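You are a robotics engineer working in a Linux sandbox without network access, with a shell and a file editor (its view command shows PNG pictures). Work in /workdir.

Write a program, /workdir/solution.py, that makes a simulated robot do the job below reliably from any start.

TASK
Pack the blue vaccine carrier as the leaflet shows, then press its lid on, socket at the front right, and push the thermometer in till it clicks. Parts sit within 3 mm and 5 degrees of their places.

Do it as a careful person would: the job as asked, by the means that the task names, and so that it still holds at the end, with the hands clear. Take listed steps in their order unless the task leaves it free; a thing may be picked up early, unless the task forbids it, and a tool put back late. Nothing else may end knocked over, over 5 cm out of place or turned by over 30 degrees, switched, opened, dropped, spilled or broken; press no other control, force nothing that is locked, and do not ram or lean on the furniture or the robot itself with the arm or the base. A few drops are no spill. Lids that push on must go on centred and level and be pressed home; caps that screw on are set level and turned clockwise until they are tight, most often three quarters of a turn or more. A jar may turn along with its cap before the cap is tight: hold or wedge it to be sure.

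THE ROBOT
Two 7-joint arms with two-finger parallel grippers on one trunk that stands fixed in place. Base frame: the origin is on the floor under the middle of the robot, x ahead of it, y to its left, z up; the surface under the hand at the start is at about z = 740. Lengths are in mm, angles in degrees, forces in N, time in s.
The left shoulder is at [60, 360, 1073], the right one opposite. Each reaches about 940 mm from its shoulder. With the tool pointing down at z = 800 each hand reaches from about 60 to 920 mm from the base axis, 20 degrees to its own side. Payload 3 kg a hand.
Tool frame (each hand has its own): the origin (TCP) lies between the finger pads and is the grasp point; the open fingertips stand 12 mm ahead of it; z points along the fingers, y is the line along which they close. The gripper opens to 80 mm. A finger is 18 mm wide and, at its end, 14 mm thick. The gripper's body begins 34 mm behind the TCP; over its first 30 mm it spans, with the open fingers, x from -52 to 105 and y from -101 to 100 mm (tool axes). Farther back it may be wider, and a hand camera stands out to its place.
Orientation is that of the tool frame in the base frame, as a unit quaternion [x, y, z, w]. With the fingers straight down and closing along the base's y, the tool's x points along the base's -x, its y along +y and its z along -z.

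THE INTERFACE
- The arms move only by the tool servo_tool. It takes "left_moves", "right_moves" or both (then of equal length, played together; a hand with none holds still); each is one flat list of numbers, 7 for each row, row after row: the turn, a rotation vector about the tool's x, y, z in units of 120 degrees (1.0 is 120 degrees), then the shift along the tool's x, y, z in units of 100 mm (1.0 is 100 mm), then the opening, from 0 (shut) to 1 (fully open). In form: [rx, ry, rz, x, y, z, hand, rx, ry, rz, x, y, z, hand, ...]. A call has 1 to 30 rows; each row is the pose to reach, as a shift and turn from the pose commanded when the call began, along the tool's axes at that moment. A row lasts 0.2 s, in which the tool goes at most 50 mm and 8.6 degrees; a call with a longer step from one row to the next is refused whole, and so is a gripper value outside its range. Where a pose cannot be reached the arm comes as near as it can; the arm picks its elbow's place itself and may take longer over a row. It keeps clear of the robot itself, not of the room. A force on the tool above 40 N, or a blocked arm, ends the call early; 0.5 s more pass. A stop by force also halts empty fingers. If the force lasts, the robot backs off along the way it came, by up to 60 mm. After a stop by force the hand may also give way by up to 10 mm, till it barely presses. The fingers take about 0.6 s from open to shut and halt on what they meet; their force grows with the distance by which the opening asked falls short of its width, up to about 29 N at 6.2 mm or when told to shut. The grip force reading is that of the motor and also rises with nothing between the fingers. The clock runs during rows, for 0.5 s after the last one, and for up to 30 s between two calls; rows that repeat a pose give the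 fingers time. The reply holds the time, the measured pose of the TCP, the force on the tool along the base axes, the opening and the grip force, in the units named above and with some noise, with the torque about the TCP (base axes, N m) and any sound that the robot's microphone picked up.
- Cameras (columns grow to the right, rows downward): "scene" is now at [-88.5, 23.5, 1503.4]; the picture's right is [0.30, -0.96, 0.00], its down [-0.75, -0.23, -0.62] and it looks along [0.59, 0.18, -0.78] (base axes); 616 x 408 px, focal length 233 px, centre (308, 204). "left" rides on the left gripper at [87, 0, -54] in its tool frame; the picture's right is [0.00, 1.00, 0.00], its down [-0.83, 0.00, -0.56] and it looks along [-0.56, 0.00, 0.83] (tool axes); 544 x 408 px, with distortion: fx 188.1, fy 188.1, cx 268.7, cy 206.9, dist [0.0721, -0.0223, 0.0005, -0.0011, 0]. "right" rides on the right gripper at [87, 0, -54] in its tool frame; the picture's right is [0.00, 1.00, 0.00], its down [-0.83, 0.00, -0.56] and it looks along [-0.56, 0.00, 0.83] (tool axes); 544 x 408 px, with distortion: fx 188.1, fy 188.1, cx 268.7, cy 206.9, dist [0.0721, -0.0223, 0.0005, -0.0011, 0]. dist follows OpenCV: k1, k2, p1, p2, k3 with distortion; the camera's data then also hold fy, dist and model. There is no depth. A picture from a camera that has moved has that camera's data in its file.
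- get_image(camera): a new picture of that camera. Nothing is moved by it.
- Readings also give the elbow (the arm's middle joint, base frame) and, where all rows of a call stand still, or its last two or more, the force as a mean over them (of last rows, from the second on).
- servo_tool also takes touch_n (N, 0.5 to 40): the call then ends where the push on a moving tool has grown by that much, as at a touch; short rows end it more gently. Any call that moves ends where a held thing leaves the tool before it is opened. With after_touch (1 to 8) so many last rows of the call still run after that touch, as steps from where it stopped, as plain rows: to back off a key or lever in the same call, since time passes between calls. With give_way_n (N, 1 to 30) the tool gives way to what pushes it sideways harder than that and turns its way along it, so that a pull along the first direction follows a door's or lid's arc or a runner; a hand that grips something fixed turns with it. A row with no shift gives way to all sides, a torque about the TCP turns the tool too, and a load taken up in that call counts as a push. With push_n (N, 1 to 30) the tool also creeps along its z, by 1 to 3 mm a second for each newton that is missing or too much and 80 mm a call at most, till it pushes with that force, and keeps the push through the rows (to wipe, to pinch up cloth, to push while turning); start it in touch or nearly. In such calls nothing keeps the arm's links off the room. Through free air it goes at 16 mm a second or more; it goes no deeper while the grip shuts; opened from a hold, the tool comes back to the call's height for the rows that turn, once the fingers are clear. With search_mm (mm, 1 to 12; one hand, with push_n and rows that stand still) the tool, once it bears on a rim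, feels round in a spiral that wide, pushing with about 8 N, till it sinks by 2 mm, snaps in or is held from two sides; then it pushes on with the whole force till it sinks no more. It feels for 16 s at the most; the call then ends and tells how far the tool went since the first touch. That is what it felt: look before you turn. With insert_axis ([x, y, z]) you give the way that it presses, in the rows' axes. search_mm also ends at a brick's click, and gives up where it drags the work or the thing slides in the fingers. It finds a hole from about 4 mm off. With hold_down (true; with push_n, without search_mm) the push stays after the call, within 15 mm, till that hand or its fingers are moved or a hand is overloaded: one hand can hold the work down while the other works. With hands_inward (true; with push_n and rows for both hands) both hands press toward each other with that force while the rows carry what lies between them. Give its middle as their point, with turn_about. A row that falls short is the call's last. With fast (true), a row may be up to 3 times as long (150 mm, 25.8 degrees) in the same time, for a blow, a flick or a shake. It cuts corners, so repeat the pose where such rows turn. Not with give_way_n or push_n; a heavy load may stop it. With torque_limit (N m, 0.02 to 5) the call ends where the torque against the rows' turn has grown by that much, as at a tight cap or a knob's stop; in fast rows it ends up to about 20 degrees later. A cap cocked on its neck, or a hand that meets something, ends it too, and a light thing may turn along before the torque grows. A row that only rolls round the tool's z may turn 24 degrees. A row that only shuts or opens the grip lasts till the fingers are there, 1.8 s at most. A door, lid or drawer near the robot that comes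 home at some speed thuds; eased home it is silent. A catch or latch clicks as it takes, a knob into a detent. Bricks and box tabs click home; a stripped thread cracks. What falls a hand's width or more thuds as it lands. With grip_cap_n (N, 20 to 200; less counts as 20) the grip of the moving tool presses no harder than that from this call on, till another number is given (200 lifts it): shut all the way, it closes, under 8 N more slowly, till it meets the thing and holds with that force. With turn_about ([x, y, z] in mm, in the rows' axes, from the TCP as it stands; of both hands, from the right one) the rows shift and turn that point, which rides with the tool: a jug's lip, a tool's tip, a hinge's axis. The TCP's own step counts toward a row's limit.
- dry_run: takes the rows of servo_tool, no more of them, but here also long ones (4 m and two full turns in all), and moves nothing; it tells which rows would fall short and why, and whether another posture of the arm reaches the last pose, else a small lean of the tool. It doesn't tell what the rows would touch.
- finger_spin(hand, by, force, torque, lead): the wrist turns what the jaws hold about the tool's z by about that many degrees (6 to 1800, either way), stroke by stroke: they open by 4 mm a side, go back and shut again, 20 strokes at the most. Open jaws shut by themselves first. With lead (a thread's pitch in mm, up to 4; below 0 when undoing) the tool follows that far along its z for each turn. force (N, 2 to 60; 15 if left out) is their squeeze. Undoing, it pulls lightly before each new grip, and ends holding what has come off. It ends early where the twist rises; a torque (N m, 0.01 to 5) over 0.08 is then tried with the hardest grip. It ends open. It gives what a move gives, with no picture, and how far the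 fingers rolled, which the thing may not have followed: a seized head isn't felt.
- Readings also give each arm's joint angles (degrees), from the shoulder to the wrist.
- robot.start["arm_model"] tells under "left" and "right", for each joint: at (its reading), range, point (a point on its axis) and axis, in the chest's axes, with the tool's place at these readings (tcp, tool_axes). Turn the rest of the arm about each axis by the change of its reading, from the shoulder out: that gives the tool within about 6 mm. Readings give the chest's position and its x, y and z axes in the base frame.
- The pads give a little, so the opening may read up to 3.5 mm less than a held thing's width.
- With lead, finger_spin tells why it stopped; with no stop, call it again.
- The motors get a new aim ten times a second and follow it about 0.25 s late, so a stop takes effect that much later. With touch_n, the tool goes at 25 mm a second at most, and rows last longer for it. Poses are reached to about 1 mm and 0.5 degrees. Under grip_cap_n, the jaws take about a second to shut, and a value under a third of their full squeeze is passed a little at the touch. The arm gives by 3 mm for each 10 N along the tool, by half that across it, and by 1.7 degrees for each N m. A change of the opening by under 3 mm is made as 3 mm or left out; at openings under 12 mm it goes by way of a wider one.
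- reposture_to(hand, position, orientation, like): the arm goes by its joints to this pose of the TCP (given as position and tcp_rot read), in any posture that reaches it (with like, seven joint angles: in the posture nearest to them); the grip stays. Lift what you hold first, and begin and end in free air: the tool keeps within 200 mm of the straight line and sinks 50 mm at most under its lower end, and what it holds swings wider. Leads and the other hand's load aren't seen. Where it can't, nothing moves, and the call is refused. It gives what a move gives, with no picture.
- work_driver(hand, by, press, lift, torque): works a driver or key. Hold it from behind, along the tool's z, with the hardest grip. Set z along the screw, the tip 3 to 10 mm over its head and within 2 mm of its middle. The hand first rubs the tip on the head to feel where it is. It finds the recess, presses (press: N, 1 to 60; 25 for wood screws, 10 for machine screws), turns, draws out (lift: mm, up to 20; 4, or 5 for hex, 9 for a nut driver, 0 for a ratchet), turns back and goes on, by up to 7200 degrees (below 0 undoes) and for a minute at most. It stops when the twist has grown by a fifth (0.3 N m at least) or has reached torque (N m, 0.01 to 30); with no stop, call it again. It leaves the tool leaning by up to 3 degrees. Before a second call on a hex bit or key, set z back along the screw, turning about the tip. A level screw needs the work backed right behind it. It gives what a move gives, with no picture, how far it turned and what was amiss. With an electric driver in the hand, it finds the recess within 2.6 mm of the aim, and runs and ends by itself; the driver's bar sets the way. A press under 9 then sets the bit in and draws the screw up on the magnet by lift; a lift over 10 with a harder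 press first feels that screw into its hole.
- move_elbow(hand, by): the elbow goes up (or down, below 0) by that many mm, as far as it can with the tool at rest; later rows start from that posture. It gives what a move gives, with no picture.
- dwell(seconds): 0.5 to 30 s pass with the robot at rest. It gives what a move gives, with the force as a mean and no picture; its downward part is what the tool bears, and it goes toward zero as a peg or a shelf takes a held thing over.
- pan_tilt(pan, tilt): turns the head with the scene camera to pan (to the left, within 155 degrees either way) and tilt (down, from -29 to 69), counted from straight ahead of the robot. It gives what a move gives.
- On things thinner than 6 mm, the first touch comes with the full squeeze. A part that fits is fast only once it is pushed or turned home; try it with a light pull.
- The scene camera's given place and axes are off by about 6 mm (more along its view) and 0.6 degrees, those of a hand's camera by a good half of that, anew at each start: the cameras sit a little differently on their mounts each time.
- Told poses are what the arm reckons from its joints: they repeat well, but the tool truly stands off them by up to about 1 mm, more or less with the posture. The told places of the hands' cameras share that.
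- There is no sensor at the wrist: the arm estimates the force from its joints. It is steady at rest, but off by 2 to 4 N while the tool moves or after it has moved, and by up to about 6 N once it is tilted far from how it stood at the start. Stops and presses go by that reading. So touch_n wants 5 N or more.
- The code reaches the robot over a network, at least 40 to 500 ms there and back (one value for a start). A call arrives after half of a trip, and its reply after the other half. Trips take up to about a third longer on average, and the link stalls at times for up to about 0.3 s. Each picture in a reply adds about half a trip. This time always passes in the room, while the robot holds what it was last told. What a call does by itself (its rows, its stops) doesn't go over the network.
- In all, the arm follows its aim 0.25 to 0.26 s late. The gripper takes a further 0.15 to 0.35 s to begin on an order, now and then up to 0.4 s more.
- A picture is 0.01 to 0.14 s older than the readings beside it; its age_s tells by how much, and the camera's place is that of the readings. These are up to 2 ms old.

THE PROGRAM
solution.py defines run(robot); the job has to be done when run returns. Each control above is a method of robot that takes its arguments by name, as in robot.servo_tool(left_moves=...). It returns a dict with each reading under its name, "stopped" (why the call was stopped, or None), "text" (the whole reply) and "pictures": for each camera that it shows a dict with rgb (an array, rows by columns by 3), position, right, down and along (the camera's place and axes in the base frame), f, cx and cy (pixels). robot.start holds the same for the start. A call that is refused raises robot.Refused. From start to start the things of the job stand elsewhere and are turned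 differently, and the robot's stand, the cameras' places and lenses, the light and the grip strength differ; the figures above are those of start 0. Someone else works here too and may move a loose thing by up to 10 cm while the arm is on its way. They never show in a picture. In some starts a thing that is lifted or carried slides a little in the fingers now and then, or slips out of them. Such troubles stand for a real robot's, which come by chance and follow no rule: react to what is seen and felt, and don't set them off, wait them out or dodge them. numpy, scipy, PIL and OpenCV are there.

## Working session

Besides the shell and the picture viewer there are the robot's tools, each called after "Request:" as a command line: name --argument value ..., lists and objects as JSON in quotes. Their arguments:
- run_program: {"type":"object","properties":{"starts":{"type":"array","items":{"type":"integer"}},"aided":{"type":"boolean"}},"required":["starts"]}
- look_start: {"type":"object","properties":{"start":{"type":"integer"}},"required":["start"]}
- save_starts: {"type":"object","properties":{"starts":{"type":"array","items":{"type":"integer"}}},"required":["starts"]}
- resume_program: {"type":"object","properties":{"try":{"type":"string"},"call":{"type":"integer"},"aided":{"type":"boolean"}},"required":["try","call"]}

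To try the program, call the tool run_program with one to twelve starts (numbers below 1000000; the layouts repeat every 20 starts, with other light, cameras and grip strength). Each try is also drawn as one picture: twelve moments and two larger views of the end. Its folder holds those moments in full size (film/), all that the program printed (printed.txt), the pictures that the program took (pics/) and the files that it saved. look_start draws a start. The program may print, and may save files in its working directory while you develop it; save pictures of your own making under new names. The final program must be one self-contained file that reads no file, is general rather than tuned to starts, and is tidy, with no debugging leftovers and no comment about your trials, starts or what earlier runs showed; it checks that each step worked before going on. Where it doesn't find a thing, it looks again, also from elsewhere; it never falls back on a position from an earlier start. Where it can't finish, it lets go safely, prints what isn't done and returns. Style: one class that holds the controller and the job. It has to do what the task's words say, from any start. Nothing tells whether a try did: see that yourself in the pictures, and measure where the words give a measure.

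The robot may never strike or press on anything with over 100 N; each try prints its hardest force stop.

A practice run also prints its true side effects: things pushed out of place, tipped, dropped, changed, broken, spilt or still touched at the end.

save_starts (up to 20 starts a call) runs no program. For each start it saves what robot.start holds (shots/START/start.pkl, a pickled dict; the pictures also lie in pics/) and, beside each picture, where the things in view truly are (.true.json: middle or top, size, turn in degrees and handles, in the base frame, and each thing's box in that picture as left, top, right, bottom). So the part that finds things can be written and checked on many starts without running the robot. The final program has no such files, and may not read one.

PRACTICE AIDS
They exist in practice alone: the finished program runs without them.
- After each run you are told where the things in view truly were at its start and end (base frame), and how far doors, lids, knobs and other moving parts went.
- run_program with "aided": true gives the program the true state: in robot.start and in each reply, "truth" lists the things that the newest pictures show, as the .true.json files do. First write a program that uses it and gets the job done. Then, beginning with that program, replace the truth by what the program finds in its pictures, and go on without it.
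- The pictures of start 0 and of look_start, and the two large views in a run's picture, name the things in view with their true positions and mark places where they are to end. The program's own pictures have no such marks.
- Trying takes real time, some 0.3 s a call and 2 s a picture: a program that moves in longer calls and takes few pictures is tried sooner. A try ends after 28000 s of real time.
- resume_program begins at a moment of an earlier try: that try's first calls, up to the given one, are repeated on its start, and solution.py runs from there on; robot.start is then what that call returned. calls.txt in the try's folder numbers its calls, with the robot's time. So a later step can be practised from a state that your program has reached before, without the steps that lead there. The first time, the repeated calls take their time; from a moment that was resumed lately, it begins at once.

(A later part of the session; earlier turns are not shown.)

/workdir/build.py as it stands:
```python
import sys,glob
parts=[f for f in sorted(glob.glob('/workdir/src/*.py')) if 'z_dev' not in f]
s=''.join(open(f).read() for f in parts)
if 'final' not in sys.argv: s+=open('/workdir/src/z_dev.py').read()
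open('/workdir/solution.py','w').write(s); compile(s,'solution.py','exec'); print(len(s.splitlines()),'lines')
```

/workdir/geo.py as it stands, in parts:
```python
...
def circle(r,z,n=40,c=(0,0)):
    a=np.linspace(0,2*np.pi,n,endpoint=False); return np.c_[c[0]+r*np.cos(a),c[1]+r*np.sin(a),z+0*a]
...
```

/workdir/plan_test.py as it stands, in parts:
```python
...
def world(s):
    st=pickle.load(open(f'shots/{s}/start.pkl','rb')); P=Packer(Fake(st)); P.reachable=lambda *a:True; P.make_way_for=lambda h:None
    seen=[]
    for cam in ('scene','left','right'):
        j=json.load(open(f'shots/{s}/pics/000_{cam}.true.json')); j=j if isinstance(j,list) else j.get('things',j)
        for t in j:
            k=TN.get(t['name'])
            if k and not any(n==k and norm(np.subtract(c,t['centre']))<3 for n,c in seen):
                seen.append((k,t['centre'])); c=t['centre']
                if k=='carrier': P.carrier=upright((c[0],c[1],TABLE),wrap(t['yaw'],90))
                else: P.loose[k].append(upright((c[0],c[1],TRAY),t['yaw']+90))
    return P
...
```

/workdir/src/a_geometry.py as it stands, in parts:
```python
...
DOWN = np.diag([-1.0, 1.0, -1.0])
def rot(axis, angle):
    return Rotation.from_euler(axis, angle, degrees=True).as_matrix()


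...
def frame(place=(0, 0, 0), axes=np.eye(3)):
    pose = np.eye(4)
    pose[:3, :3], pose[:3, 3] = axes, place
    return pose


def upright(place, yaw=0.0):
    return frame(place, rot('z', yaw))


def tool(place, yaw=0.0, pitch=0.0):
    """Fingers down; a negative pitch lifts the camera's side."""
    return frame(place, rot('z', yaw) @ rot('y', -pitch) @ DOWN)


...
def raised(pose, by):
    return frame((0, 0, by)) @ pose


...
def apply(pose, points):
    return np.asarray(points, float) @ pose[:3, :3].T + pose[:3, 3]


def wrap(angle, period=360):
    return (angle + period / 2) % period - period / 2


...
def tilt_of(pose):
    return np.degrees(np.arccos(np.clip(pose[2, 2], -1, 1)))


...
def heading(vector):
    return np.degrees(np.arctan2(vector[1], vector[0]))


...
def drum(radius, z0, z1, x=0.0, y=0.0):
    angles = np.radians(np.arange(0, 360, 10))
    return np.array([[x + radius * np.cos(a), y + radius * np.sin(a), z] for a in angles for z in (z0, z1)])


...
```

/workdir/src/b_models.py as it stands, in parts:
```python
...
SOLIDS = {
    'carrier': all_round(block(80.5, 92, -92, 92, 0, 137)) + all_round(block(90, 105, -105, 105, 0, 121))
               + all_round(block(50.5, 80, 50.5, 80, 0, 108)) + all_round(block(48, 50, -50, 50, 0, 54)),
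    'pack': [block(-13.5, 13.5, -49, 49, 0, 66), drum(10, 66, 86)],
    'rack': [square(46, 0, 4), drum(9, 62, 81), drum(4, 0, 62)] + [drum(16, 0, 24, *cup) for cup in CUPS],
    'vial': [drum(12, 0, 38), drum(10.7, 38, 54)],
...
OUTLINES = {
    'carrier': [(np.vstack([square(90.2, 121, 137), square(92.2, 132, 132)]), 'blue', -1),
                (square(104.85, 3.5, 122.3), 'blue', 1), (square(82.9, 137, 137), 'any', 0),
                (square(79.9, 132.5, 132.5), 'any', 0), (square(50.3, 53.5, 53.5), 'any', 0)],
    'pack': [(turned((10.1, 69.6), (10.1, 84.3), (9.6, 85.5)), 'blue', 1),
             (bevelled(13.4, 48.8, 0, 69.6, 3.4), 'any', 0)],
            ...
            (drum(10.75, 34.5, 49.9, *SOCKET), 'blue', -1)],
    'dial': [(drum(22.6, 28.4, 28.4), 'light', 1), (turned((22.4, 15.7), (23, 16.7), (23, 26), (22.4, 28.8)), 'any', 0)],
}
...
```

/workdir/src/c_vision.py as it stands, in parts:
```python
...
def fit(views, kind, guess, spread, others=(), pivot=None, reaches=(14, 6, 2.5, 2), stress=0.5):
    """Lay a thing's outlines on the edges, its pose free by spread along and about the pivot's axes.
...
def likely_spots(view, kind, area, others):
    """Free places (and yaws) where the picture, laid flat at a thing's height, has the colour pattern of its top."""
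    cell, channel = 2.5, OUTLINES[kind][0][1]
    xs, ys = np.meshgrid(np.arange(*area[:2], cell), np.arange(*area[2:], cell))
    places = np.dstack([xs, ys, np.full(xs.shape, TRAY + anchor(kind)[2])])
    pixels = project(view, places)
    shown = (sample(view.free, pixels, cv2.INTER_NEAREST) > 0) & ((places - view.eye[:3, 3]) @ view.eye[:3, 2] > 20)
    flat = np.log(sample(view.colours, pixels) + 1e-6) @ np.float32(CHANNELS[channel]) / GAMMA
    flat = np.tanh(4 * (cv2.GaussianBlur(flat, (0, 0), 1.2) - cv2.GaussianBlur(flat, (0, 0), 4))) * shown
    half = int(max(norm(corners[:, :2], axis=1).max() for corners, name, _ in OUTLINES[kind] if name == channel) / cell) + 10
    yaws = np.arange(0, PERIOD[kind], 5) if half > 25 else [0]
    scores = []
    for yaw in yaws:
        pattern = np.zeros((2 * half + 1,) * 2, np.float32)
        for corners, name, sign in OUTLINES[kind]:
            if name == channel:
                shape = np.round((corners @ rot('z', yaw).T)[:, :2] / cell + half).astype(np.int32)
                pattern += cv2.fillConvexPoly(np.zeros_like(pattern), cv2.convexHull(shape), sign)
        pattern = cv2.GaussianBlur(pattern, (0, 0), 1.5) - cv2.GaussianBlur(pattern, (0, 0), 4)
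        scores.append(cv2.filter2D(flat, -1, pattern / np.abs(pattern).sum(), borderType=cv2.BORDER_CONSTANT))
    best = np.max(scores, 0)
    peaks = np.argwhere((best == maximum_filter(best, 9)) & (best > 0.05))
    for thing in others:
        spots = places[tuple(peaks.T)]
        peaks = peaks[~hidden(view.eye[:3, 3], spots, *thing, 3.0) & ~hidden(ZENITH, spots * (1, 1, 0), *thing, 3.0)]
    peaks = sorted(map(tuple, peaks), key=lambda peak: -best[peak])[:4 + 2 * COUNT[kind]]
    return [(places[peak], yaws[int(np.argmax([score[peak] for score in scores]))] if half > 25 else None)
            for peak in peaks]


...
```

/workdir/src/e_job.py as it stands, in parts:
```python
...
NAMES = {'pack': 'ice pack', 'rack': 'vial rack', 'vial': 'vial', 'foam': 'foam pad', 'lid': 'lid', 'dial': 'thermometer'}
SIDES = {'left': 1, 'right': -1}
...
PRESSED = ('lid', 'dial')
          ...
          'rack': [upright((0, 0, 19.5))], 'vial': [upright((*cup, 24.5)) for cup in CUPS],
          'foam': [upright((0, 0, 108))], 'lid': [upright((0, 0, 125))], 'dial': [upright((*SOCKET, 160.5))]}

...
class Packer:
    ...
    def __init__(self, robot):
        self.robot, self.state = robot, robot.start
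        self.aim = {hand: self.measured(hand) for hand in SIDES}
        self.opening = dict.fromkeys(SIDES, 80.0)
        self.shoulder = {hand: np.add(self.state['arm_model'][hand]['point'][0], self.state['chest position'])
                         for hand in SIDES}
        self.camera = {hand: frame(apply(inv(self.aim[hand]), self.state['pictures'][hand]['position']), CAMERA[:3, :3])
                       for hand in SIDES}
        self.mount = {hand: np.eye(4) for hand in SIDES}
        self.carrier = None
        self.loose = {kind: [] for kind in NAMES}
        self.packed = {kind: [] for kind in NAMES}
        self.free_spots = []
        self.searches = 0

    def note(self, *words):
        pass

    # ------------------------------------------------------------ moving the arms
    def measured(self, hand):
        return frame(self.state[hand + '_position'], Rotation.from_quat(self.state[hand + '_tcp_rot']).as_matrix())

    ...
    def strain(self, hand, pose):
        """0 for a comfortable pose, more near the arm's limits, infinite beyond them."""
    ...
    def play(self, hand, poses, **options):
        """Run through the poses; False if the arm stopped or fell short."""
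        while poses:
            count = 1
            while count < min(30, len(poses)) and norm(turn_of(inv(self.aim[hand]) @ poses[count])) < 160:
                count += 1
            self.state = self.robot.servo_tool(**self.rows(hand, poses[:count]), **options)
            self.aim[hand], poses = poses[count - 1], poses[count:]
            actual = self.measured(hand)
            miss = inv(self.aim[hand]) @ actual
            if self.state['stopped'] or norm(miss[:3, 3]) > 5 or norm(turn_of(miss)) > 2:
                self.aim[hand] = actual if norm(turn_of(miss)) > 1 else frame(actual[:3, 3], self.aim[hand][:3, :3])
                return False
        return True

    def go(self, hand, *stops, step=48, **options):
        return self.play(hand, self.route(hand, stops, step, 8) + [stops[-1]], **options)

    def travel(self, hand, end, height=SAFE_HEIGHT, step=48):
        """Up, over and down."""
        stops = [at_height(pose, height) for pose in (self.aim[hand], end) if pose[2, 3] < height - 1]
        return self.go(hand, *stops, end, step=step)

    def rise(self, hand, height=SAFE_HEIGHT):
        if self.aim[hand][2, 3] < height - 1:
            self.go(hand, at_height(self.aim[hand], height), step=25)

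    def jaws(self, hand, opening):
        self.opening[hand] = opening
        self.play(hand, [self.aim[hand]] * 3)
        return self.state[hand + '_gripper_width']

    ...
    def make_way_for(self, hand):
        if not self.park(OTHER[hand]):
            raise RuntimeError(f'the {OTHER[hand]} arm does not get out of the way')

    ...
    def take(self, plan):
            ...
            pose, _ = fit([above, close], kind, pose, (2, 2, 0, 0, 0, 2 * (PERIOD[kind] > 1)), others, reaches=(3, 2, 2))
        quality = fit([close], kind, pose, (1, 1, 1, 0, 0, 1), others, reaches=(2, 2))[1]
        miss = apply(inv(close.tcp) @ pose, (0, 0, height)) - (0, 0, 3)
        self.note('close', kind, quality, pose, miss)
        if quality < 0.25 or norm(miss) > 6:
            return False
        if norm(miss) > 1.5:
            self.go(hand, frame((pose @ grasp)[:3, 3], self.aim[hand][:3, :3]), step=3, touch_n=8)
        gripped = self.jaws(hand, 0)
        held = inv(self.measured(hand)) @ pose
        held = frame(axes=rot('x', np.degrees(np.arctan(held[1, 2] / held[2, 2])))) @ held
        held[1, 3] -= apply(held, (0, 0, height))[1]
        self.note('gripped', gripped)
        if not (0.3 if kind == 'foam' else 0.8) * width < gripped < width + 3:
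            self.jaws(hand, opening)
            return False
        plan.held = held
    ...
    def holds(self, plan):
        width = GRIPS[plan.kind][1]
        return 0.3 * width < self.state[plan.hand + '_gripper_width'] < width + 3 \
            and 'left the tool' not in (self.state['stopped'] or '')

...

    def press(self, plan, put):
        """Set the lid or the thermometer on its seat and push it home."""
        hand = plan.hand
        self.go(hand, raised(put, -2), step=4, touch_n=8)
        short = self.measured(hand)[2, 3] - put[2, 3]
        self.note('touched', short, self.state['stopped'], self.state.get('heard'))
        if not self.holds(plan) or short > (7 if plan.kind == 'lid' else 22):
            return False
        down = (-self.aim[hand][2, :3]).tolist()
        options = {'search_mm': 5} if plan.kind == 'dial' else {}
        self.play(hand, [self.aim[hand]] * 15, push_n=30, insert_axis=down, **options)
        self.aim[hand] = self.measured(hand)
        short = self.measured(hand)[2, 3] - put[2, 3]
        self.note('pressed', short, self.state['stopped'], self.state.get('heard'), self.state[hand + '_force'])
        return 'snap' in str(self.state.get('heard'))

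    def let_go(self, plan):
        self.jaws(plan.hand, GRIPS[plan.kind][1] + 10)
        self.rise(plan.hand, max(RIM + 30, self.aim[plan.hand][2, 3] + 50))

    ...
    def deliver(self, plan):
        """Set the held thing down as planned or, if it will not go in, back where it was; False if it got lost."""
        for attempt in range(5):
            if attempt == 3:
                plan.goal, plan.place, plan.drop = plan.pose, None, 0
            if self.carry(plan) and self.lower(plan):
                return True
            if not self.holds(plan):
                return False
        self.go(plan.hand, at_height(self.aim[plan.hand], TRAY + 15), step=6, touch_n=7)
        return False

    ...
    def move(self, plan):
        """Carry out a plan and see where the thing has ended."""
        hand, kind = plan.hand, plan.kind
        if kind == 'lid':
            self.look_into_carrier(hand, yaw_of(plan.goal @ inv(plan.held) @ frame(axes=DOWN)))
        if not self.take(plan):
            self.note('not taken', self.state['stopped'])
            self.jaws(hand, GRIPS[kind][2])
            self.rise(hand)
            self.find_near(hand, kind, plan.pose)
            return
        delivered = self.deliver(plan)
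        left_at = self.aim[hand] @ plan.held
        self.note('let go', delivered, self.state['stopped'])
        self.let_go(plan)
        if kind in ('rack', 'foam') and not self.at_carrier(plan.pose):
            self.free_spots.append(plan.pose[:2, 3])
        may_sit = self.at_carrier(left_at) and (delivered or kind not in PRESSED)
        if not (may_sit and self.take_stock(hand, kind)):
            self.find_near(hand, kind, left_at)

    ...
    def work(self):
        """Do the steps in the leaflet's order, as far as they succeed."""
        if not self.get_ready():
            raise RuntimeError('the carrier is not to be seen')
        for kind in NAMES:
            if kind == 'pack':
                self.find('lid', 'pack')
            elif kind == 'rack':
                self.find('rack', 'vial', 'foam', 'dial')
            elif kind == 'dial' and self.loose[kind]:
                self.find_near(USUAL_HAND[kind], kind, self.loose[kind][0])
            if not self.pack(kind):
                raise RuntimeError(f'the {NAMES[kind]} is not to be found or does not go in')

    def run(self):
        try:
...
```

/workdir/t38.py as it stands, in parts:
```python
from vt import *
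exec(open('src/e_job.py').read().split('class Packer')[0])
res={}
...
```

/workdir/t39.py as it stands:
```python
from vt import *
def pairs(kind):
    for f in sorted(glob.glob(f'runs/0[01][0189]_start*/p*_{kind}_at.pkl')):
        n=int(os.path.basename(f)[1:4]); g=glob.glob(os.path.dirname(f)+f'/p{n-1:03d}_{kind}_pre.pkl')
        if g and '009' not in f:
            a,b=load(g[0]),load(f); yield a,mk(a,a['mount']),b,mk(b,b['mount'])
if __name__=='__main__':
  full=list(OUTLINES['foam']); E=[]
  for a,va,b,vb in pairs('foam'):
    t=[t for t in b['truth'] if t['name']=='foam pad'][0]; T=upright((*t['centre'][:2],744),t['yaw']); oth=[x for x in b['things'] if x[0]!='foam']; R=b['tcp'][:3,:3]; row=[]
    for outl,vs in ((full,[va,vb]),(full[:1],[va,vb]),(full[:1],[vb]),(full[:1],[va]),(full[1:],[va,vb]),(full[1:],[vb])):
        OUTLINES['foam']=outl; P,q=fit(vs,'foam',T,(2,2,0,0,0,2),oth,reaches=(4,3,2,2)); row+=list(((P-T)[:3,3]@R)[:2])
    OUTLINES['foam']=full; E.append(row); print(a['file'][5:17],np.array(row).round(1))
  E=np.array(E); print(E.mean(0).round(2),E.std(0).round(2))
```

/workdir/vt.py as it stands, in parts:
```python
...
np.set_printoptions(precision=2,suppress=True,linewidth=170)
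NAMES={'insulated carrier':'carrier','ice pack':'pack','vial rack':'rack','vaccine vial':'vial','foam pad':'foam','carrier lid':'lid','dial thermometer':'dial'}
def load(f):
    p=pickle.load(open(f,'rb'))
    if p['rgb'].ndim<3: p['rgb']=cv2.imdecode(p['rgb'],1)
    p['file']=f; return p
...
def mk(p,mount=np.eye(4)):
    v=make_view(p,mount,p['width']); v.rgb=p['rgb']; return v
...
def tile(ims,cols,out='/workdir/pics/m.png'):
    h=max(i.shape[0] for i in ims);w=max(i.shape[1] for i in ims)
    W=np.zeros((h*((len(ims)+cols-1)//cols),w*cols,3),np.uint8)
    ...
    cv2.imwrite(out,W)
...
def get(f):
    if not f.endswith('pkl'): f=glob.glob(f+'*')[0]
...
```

View /workdir/pics/m.png

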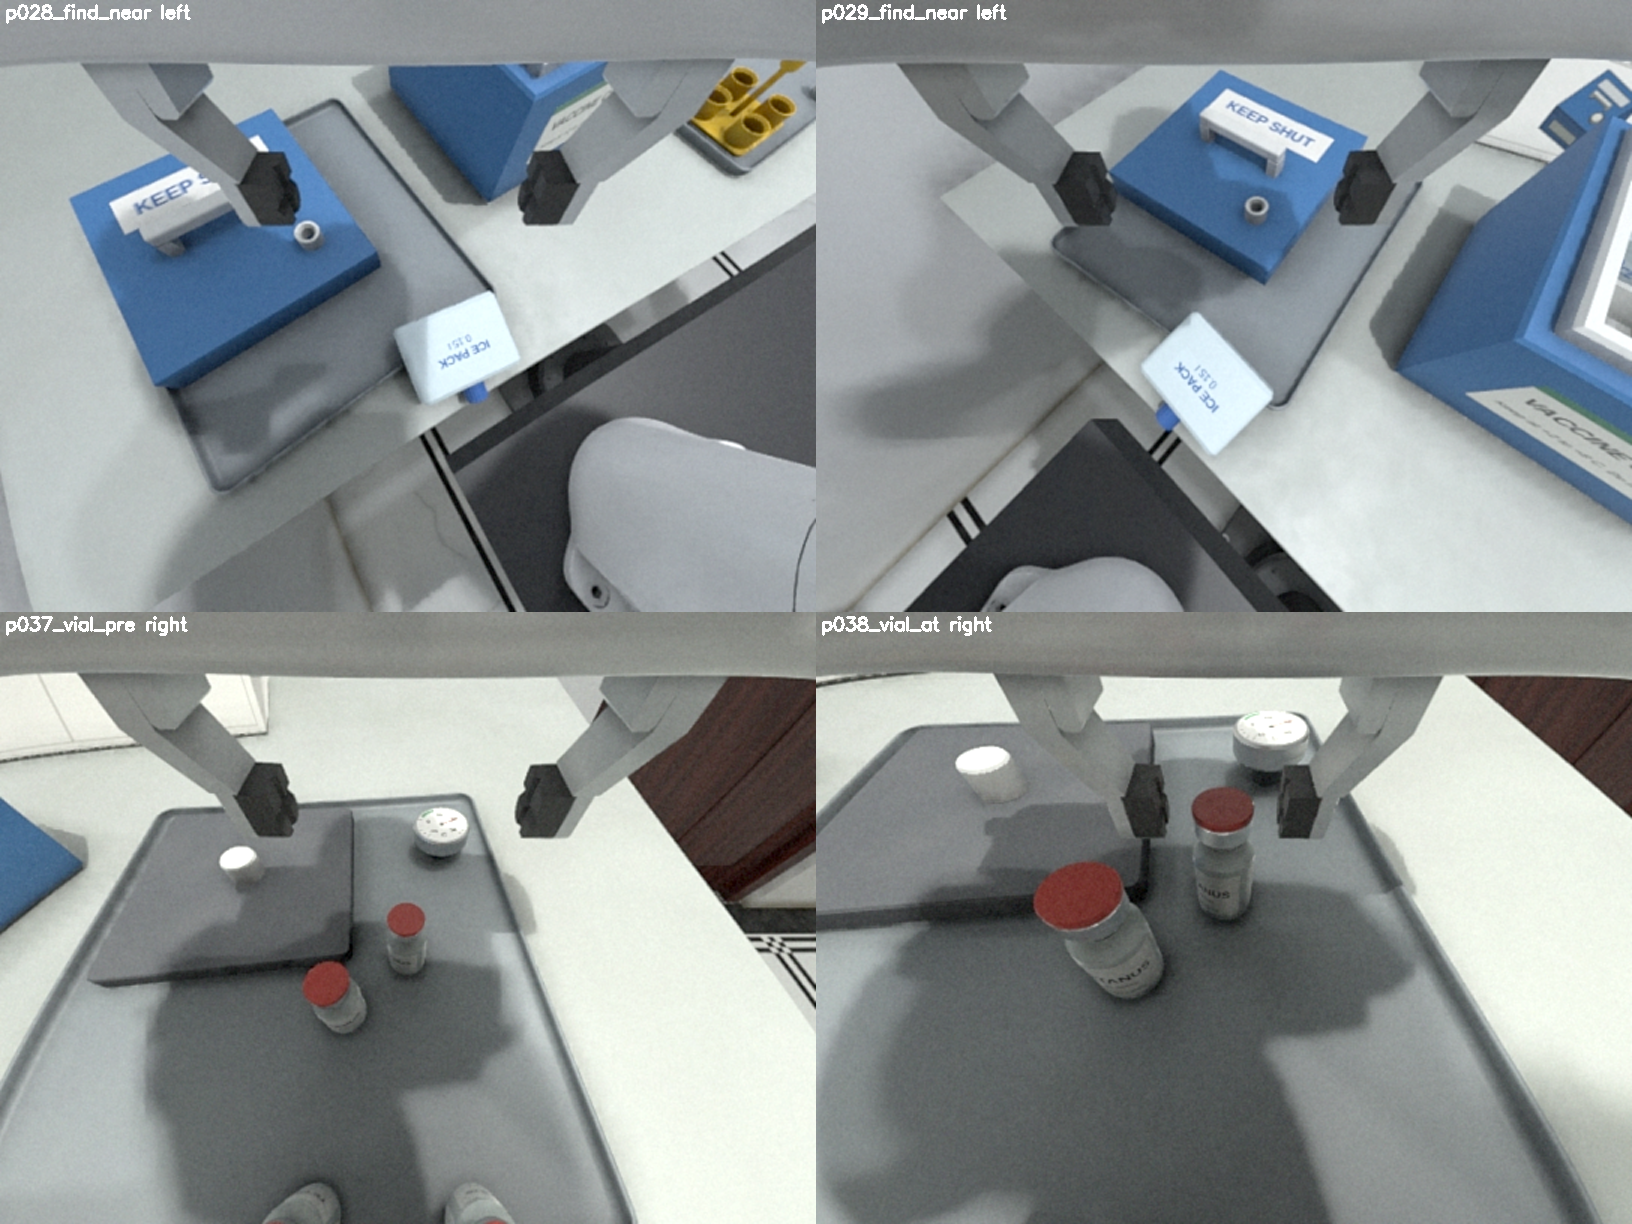

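```bash
cd /workdir && cat > t40.py <<'E'
from t39 import *
full=list(OUTLINES['dial'])
for a,va,b,vb in pairs('dial'):
    t=[t for t in b['truth'] if t['name']=='dial thermometer'][0]; P0=a['plan']['pose']; oth=[x for x in b['things'] if x[0]!='dial']; row=[]
    for ch in ('light','any'):
        OUTLINES['dial']=[(full[0][0],ch,1 if ch=='light' else 0),full[1]]
        tl=tilt_of(P0)>10
        P,q=fit([va],'dial',P0,(4,4,1,0,0,3*tl),oth); pa=fit.parts
        P2,_=fit([va,vb],'dial',P,(2,2,2,1,1,2*tl),oth,reaches=(3,2.5,2,2)); q2=fit([vb],'dial',P2,(1,1,1,0,0,1),oth,reaches=(2,2))[1]; pb=fit.parts
        row.append(f"{np.round(pa,2)} {np.round(pb,2)} e{(apply(P2,(0,0,14.5))-t['centre']).round(1)}")
    OUTLINES['dial']=full
    print(a['file'][5:22],round(tilt_of(P0)),*row)
E
python3 t40.py; ls runs/011_start18/*dial_pre* | head -3
```

```text
008_start3/p117_d 0 [0.69 0.64] [0.08 0.69] e[-0.4 -0.   1.7] [0.65 0.65] [0.32 0.73] e[-0.9 -0.1  2. ]
010_start10/p080_ 0 [0.74 0.61] [0.61 0.55] e[-1.3  0.5  0.7] [0.67 0.61] [0.57 0.55] e[-1.3  0.5  0.8]
010_start11/p067_ 41 [0.59 0.65] [0.67 0.65] e[-0.2 -0.5 -0.3] [0.55 0.63] [0.65 0.68] e[-0.1 -0.4 -0.4]
010_start12/p072_ 0 [0.71 0.64] [0.45 0.63] e[ 0.5 -0.7  0.7] [0.64 0.64] [0.45 0.63] e[ 0.5 -0.7  0.7]
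010_start7/p067_d 41 [0.6 0.5] [0.31 0.43] e[-0.3  0.7 -3.4] [0.57 0.48] [0.46 0.45] e[-0.3  0.8 -3.3]
010_start8/p076_d 0 [0.71 0.64] [0.68 0.64] e[-0.1  0.5  0.6] [0.65 0.64] [0.6  0.64] e[-0.1  0.5  0.7]
010_start9/p073_d 41 [0.57 0.48] [0.46 0.44] e[1.  0.  1.5] [0.57 0.47] [0.49 0.43] e[ 0.7 -0.1  0.8]
011_start0/p067_d 0 [0.79 0.77] [0.52 0.6 ] e[-1.2  0.4 -0. ] [0.78 0.77] [0.57 0.63] e[-1.   0.4 -0.4]
011_start13/p068_ 0 [0.79 0.63] [0.75 0.77] e[-0.2  1.3  0.5] [0.74 0.63] [0.76 0.77] e[-0.2  1.3  0.5]
011_start14/p068_ 0 [0.72 0.69] [0.7  0.77] e[-0.   0.   0.4] [0.67 0.69] [0.7  0.77] e[-0.   0.   0.4]
011_start16/p080_ 0 [0.72 0.63] [0.61 0.68] e[ 0.5 -1.1  0.6] [0.66 0.63] [0.58 0.66] e[ 0.5 -1.1  0.6]
011_start17/p071_ 0 [0.75 0.62] [0.73 0.72] e[ 0.3 -0.3  0.2] [0.68 0.62] [0.71 0.72] e[ 0.3 -0.3  0.2]
011_start18/p115_ 41 [0.44 0.52] [0.2  0.29] e[ 2.8 -0.3 -1.9] [0.6 0.6] [0.44 0.44] e[ 1.1 -0.1 -0.8]
011_start19/p073_ 0 [0.7  0.63] [0.64 0.65] e[ 0.3 -1.  -0.1] [0.64 0.63] [0.58 0.65] e[ 0.3 -1.  -0. ]
011_start6/p067_d 41 [0.59 0.58] [0.65 0.65] e[-0.4 -0.1 -0.3] [0.61 0.6 ] [0.72 0.65] e[-0.4 -0.1 -0.3]
011_start8/p071_d 0 [0.73 0.63] [0.7  0.61] e[0.1 0.9 0.7] [0.68 0.65] [0.62 0.63] e[0.1 0.9 0.7]
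runs/011_start18/p094_dial_pre.pkl
runs/011_start18/p097_dial_pre.pkl
runs/011_start18/p100_dial_pre.pkl
```

```bash
cd /workdir && python3 - <<'E'
import re
s=open('src/b_models.py').read()
s=s.replace("""    'dial': [(drum(22.6, 28.4, 28.4), 'light', 1), (turned""","""    'dial': [(drum(22.6, 28.4, 28.4), 'light', 0), (turned""")
open('src/b_models.py','w').write(s)
s=open('src/c_vision.py').read()
s=s.replace("cv2.convexHull(shape), sign)","cv2.convexHull(shape), sign or 1)")
open('src/c_vision.py','w').write(s)
E
cat > t41.py <<'E'
from vt import *
for f in sorted(glob.glob('runs/011_start18/p*_dial_pre.pkl')):
    a=load(f); va=mk(a,a['mount']); t=[t for t in a['truth'] if t['name']=='dial thermometer'][0]; P0=a['plan']['pose']; oth=[x for x in a['things'] if x[0]!='dial']
    P,q=fit([va],'dial',P0,(4,4,1,0,0,3),oth); print(f[-20:],round(q,2),np.round(fit.parts,2),(apply(P0,(0,0,14.5))-t['centre']).round(1),(apply(P,(0,0,14.5))-t['centre']).round(1),t['tilt'],round(heading(P[:3,2])),a['tcp'][:3,3].round(),round(tilt_of(a['tcp']@frame(axes=DOWN))))
E
python3 t41.py; python3 show.py 011_start18 94 115 116 93
```

```text
18/p094_dial_pre.pkl 0.55 [0.49 0.62] [-0.6 -0.  -1. ] [-0.8 -0.9 -0.9] 41 159 [ 521. -114.  836.] 30
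18/p097_dial_pre.pkl 0.38 [0.48 0.31] [-0.5  0.2 -0.3] [ 2.1 -1.  -1.5] 41 161 [ 522. -113.  837.] 30
18/p100_dial_pre.pkl 0.51 [0.62 0.43] [-0.7  0.1 -0.9] [ 2.7 -1.6 -1.7] 41 160 [ 520. -115.  836.] 30
18/p103_dial_pre.pkl 0.59 [0.63 0.55] [-0.7  0.3 -1.1] [ 2.7 -0.8 -1.8] 41 161 [ 520. -114.  836.] 30
18/p106_dial_pre.pkl 0.61 [0.67 0.55] [-0.6  0.5 -1.5] [ 2.5 -1.1 -1.9] 41 160 [ 520. -115.  836.] 30
18/p109_dial_pre.pkl 0.59 [0.63 0.55] [-0.6  0.4 -1. ] [ 2.4 -0.5 -1.7] 41 161 [ 521. -115.  836.] 30
18/p112_dial_pre.pkl 0.54 [0.62 0.48] [-0.7  0.2 -1.4] [ 3.1 -1.3 -2. ] 41 161 [ 521. -114.  836.] 30
18/p115_dial_pre.pkl 0.6 [0.6 0.6] [-0.6  0.3 -1.3] [ 2.7 -0.6 -2. ] 41 162 [ 520. -115.  836.] 30
```

View /workdir/pics/m.png

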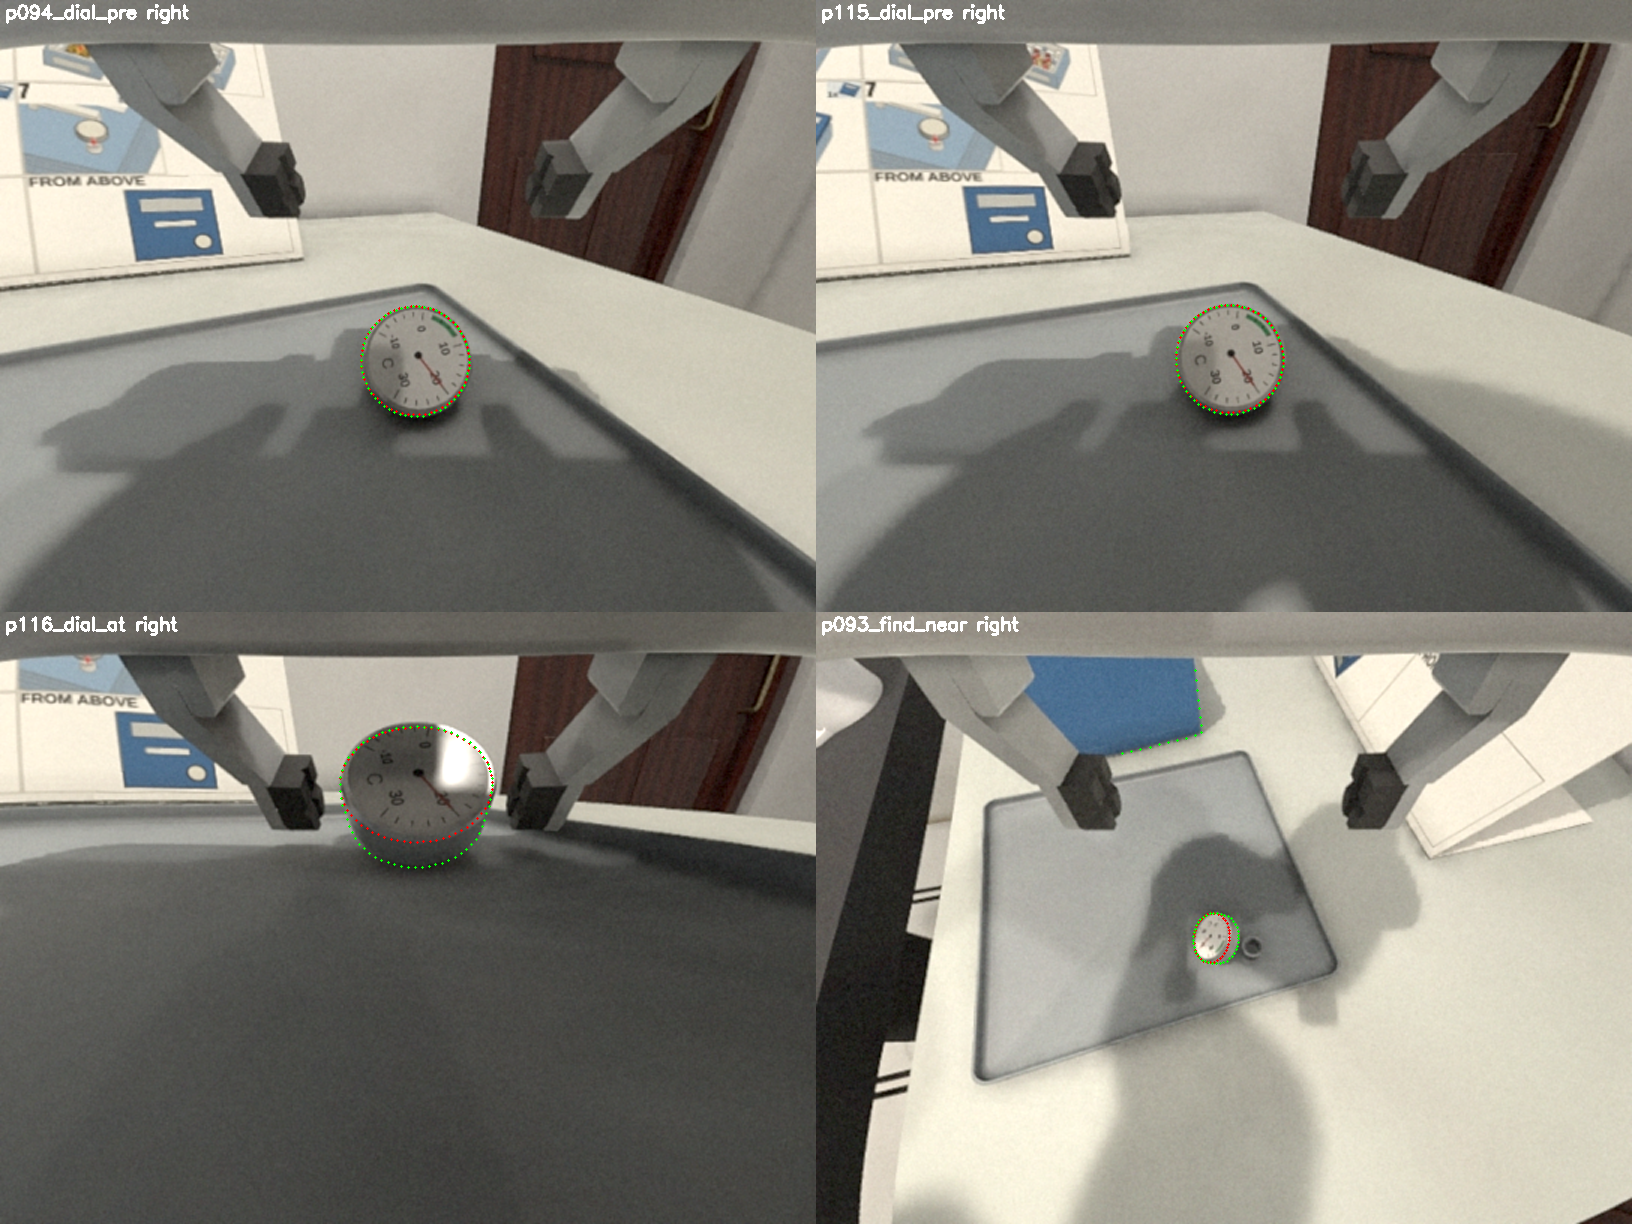

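```bash
cd /workdir && cat > t42.py <<'E'
from vt import *
import json
ims=[]
for s in range(20):
    th=[]
    for cam in ('scene','left','right'):
        j=json.load(open(f'shots/{s}/pics/000_{cam}.true.json')); j=j if isinstance(j,list) else j.get('things',j)
        for t in j:
            if not any(o['name']==t['name'] and norm(np.subtract(o['centre'],t['centre']))<3 for o in th): th.append(t)
    im=np.full((330,400,3),255,np.uint8); P=lambda p:np.stack([200-(p[...,1]-100)/3.6,320-p[...,0]/3.4],-1).astype(np.int32)
    for t in sorted(th,key=lambda t:t['centre'][2]):
        c=np.array(t['centre']); sz=t['size']; R=rot('z',t['yaw']); pts=np.array([c+R@(a*sz[0]/2,b*sz[1]/2,0) for a,b in((1,1),(1,-1),(-1,-1),(-1,1))])
        col={'insulated carrier':(255,0,0),'ice pack':(200,200,0),'vaccine vial':(0,0,255),'carrier lid':(255,100,100),'vial rack':(0,200,255)}.get(t['name'],(90,90,90))
        cv2.polylines(im,[P(pts)],True,col,1)
    for y in (360,-360): cv2.circle(im,tuple(map(int,P(np.array([60,y,0.])))),5,(0,0,0),-1)
    cv2.putText(im,str(s),(5,20),0,0.6,(0,0,0),1); ims.append(im)
    C=[t for t in th if t['name']=='insulated carrier'][0]; T=inv(upright(C['centre'],wrap(C['yaw'],90)))
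    print(s,np.round(C['centre'][:2]),round(wrap(C['yaw'],90)),[(t['name'][:8],apply(T,t['centre'])[:2].round().tolist(),round(wrap(t['yaw']-C['yaw'],90)),t['size'][:2]) for t in th if 'tray' in t['name'] or 'leaf' in t['name']] if s<6 else '')
tile(ims,5)
E
python3 t42.py
```

```text
0 [468. 102.] 4 [('vaccine ', [407.0, -119.0], 12, [420.0, 193.0]), ('ice pack', [24.0, 307.0], 7, [300.0, 320.0]), ('vial tra', [-13.0, -290.0], -1, [300.0, 320.0])]
1 [509. 146.] -2 [('ice pack', [-70.0, 288.0], -3, [300.0, 320.0]), ('vial tra', [-41.0, -288.0], 2, [300.0, 320.0]), ('vaccine ', [316.0, 118.0], 21, [420.0, 193.0])]
2 [588. 131.] 1 [('vial tra', [-35.0, -270.0], -1, [300.0, 320.0]), ('ice pack', [-44.0, 314.0], -5, [300.0, 320.0]), ('vaccine ', [385.0, 57.0], 8, [420.0, 193.0])]
3 [691. 187.] 3 [('vial tra', [-97.0, -272.0], -3, [300.0, 320.0]), ('ice pack', [-57.0, 326.0], -5, [300.0, 320.0]), ('vaccine ', [335.0, 52.0], -8, [420.0, 193.0])]
4 [492. 212.] -13 [('vial tra', [30.0, -298.0], 13, [300.0, 320.0]), ('vaccine ', [327.0, 135.0], 26, [420.0, 193.0])]
5 [619.  57.] 0 [('ice pack', [-67.0, 306.0], 6, [300.0, 320.0]), ('vial tra', [-35.0, -295.0], 5, [300.0, 320.0])]
6 [499.  83.] 1 
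7 [632. 190.] 0 
8 [461.  48.] 5 
9 [607. 219.] 1 
10 [601. 161.] 0 
11 [484. 140.] 0 
12 [591.  60.] 0 
13 [466. 134.] -3 
14 [518. 128.] -18 
15 [486. 217.] 4 
16 [599. 215.] 1 
17 [509. 249.] 5 
18 [448. 271.] 7 
19 [463. 168.] -8 
```

View /workdir/pics/m.png

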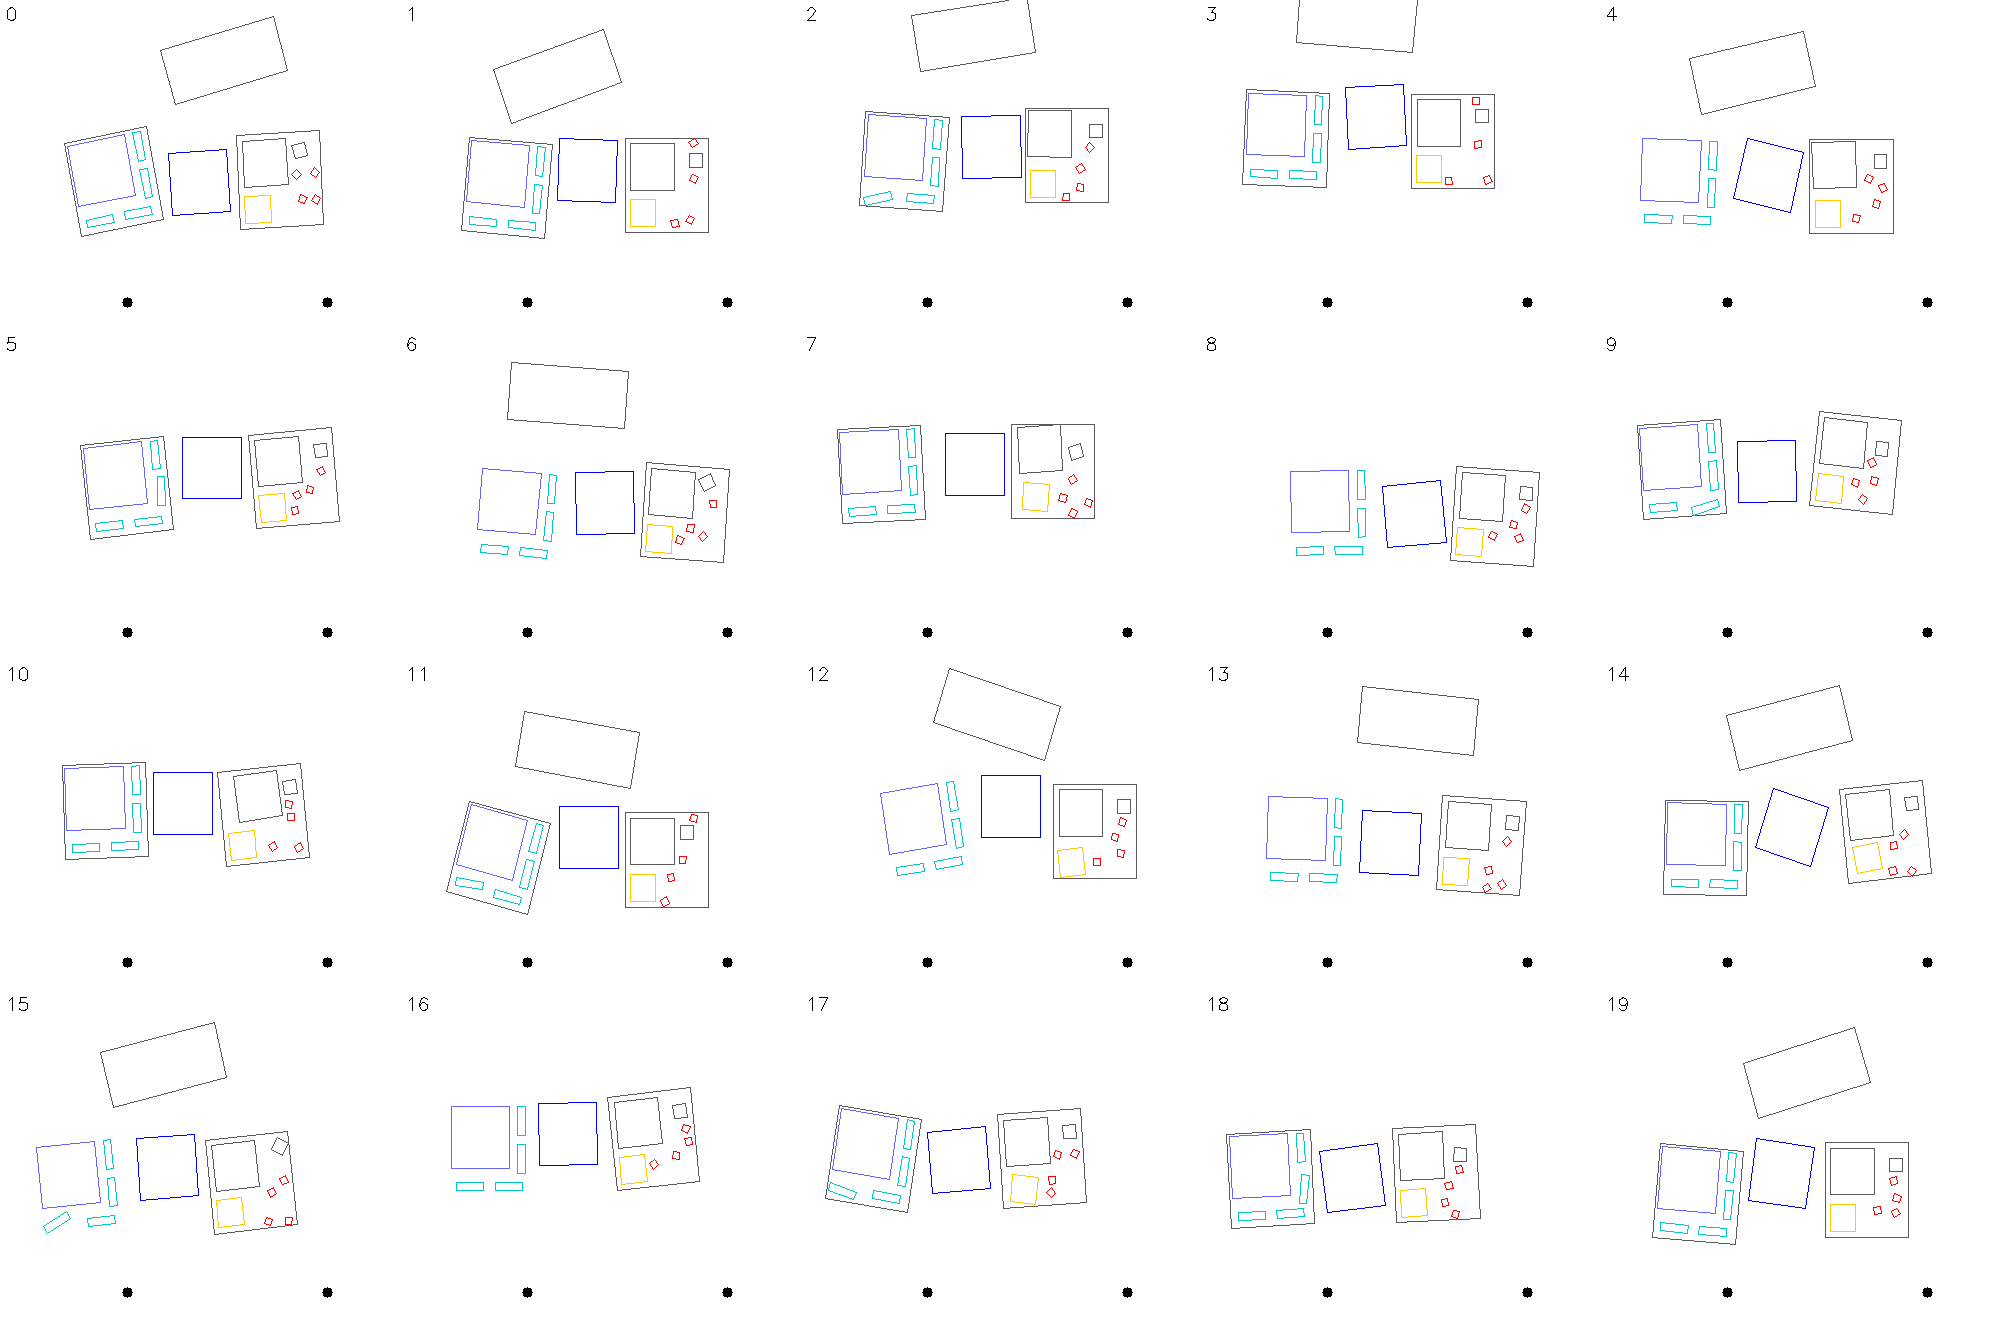

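```bash
cd /workdir && python3 - <<'E'
s=open('src/e_job.py').read()
def rep(a,b):
    global s
    assert s.count(a)==1,(s.count(a),a)
    s=s.replace(a,b)
rep("""'foam': [upright((0, 0, 108))], 'lid'""","""'foam': [upright((0, 0, 108), 1)], 'lid'""")
rep("""        self.searches = 0

""","""        self.searches = 0
        self.sounds = ''
        self.foam_grip = 17

""")
rep("""            self.aim[hand], poses = poses[count - 1], poses[count:]
""","""            self.sounds += self.state.get('heard') or ''
            self.aim[hand], poses = poses[count - 1], poses[count:]
""")
rep("gripped = self.jaws(hand, 0)","gripped = self.jaws(hand, self.foam_grip if kind == 'foam' else 0)")
a=s.index("    def press(self"); b=s.index("    def let_go(self")
s=s[:a]+'''    def push(self, hand, **options):
        """Push straight down, firmly."""
        self.play(hand, [self.aim[hand]] * 15, push_n=30, insert_axis=(-self.aim[hand][2, :3]).tolist(), **options)
        self.aim[hand] = self.measured(hand)

    def press(self, plan, put):
        """Set the lid or the thermometer on its seat and push it home; False if it does not click."""
        hand, clicks = plan.hand, self.sounds.count('snap')
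        self.go(hand, raised(put, -2), step=4, touch_n=8)
        short = self.measured(hand)[2, 3] - put[2, 3]
        self.note('touched', short, self.state['stopped'], self.state.get('heard'))
        if self.holds(plan) and short < (7 if plan.kind == 'lid' else 12):
            self.push(hand)
        elif self.holds(plan) and plan.kind == 'dial' and short < 22:
            self.push(hand, search_mm=5)
        self.note('pressed', self.measured(hand)[2, 3] - put[2, 3], self.state['stopped'], self.state.get('heard'), self.state[hand + '_force'])
        return self.sounds.count('snap') > clicks

    def secure(self):
        """If the lid or the thermometer was heard to come loose again, push both home with the shut fingers."""
        for kind in 2 * PRESSED:
            if self.sounds.count('snap') - self.sounds.count('pop') >= len(PRESSED):
                return
            top = apply(self.carrier @ self.packed[kind][0], (0, 0, SOLIDS[kind][-2 if kind == 'lid' else 0][:, 2].max() + 12))
            hand, pose = min(((hand, tool(top, heading(top - self.shoulder[hand]))) for hand in SIDES),
                             key=lambda choice: self.strain(*choice))
            self.make_way_for(hand)
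            self.opening[hand] = 0
            self.travel(hand, raised(pose, 20))
            self.go(hand, raised(pose, -3), step=4, touch_n=8)
            self.push(hand)
            self.note('secured', kind, self.measured(hand)[2, 3] - pose[2, 3], self.sounds)
            self.rise(hand)
        raise RuntimeError('the lid or the thermometer does not stay latched')

'''+s[b:]
rep("""        for attempt in range(5):
            if attempt == 3:
""","""        tries = 1 if plan.kind == 'foam' else 3
        for attempt in range(tries + 2):
            if attempt == tries:
""")
rep("""        left_at = self.aim[hand] @ plan.held
""","""        left_at = self.aim[hand] @ plan.held
        if kind == 'foam' and not delivered:
            self.foam_grip = max(self.foam_grip - 2, 11)
""")
rep("""                raise RuntimeError(f'the {NAMES[kind]} is not to be found or does not go in')
""","""                raise RuntimeError(f'the {NAMES[kind]} is not to be found or does not go in')
        self.secure()
""")
open('src/e_job.py','w').write(s)
E
python3 build.py
```

```text
1182 lines
```

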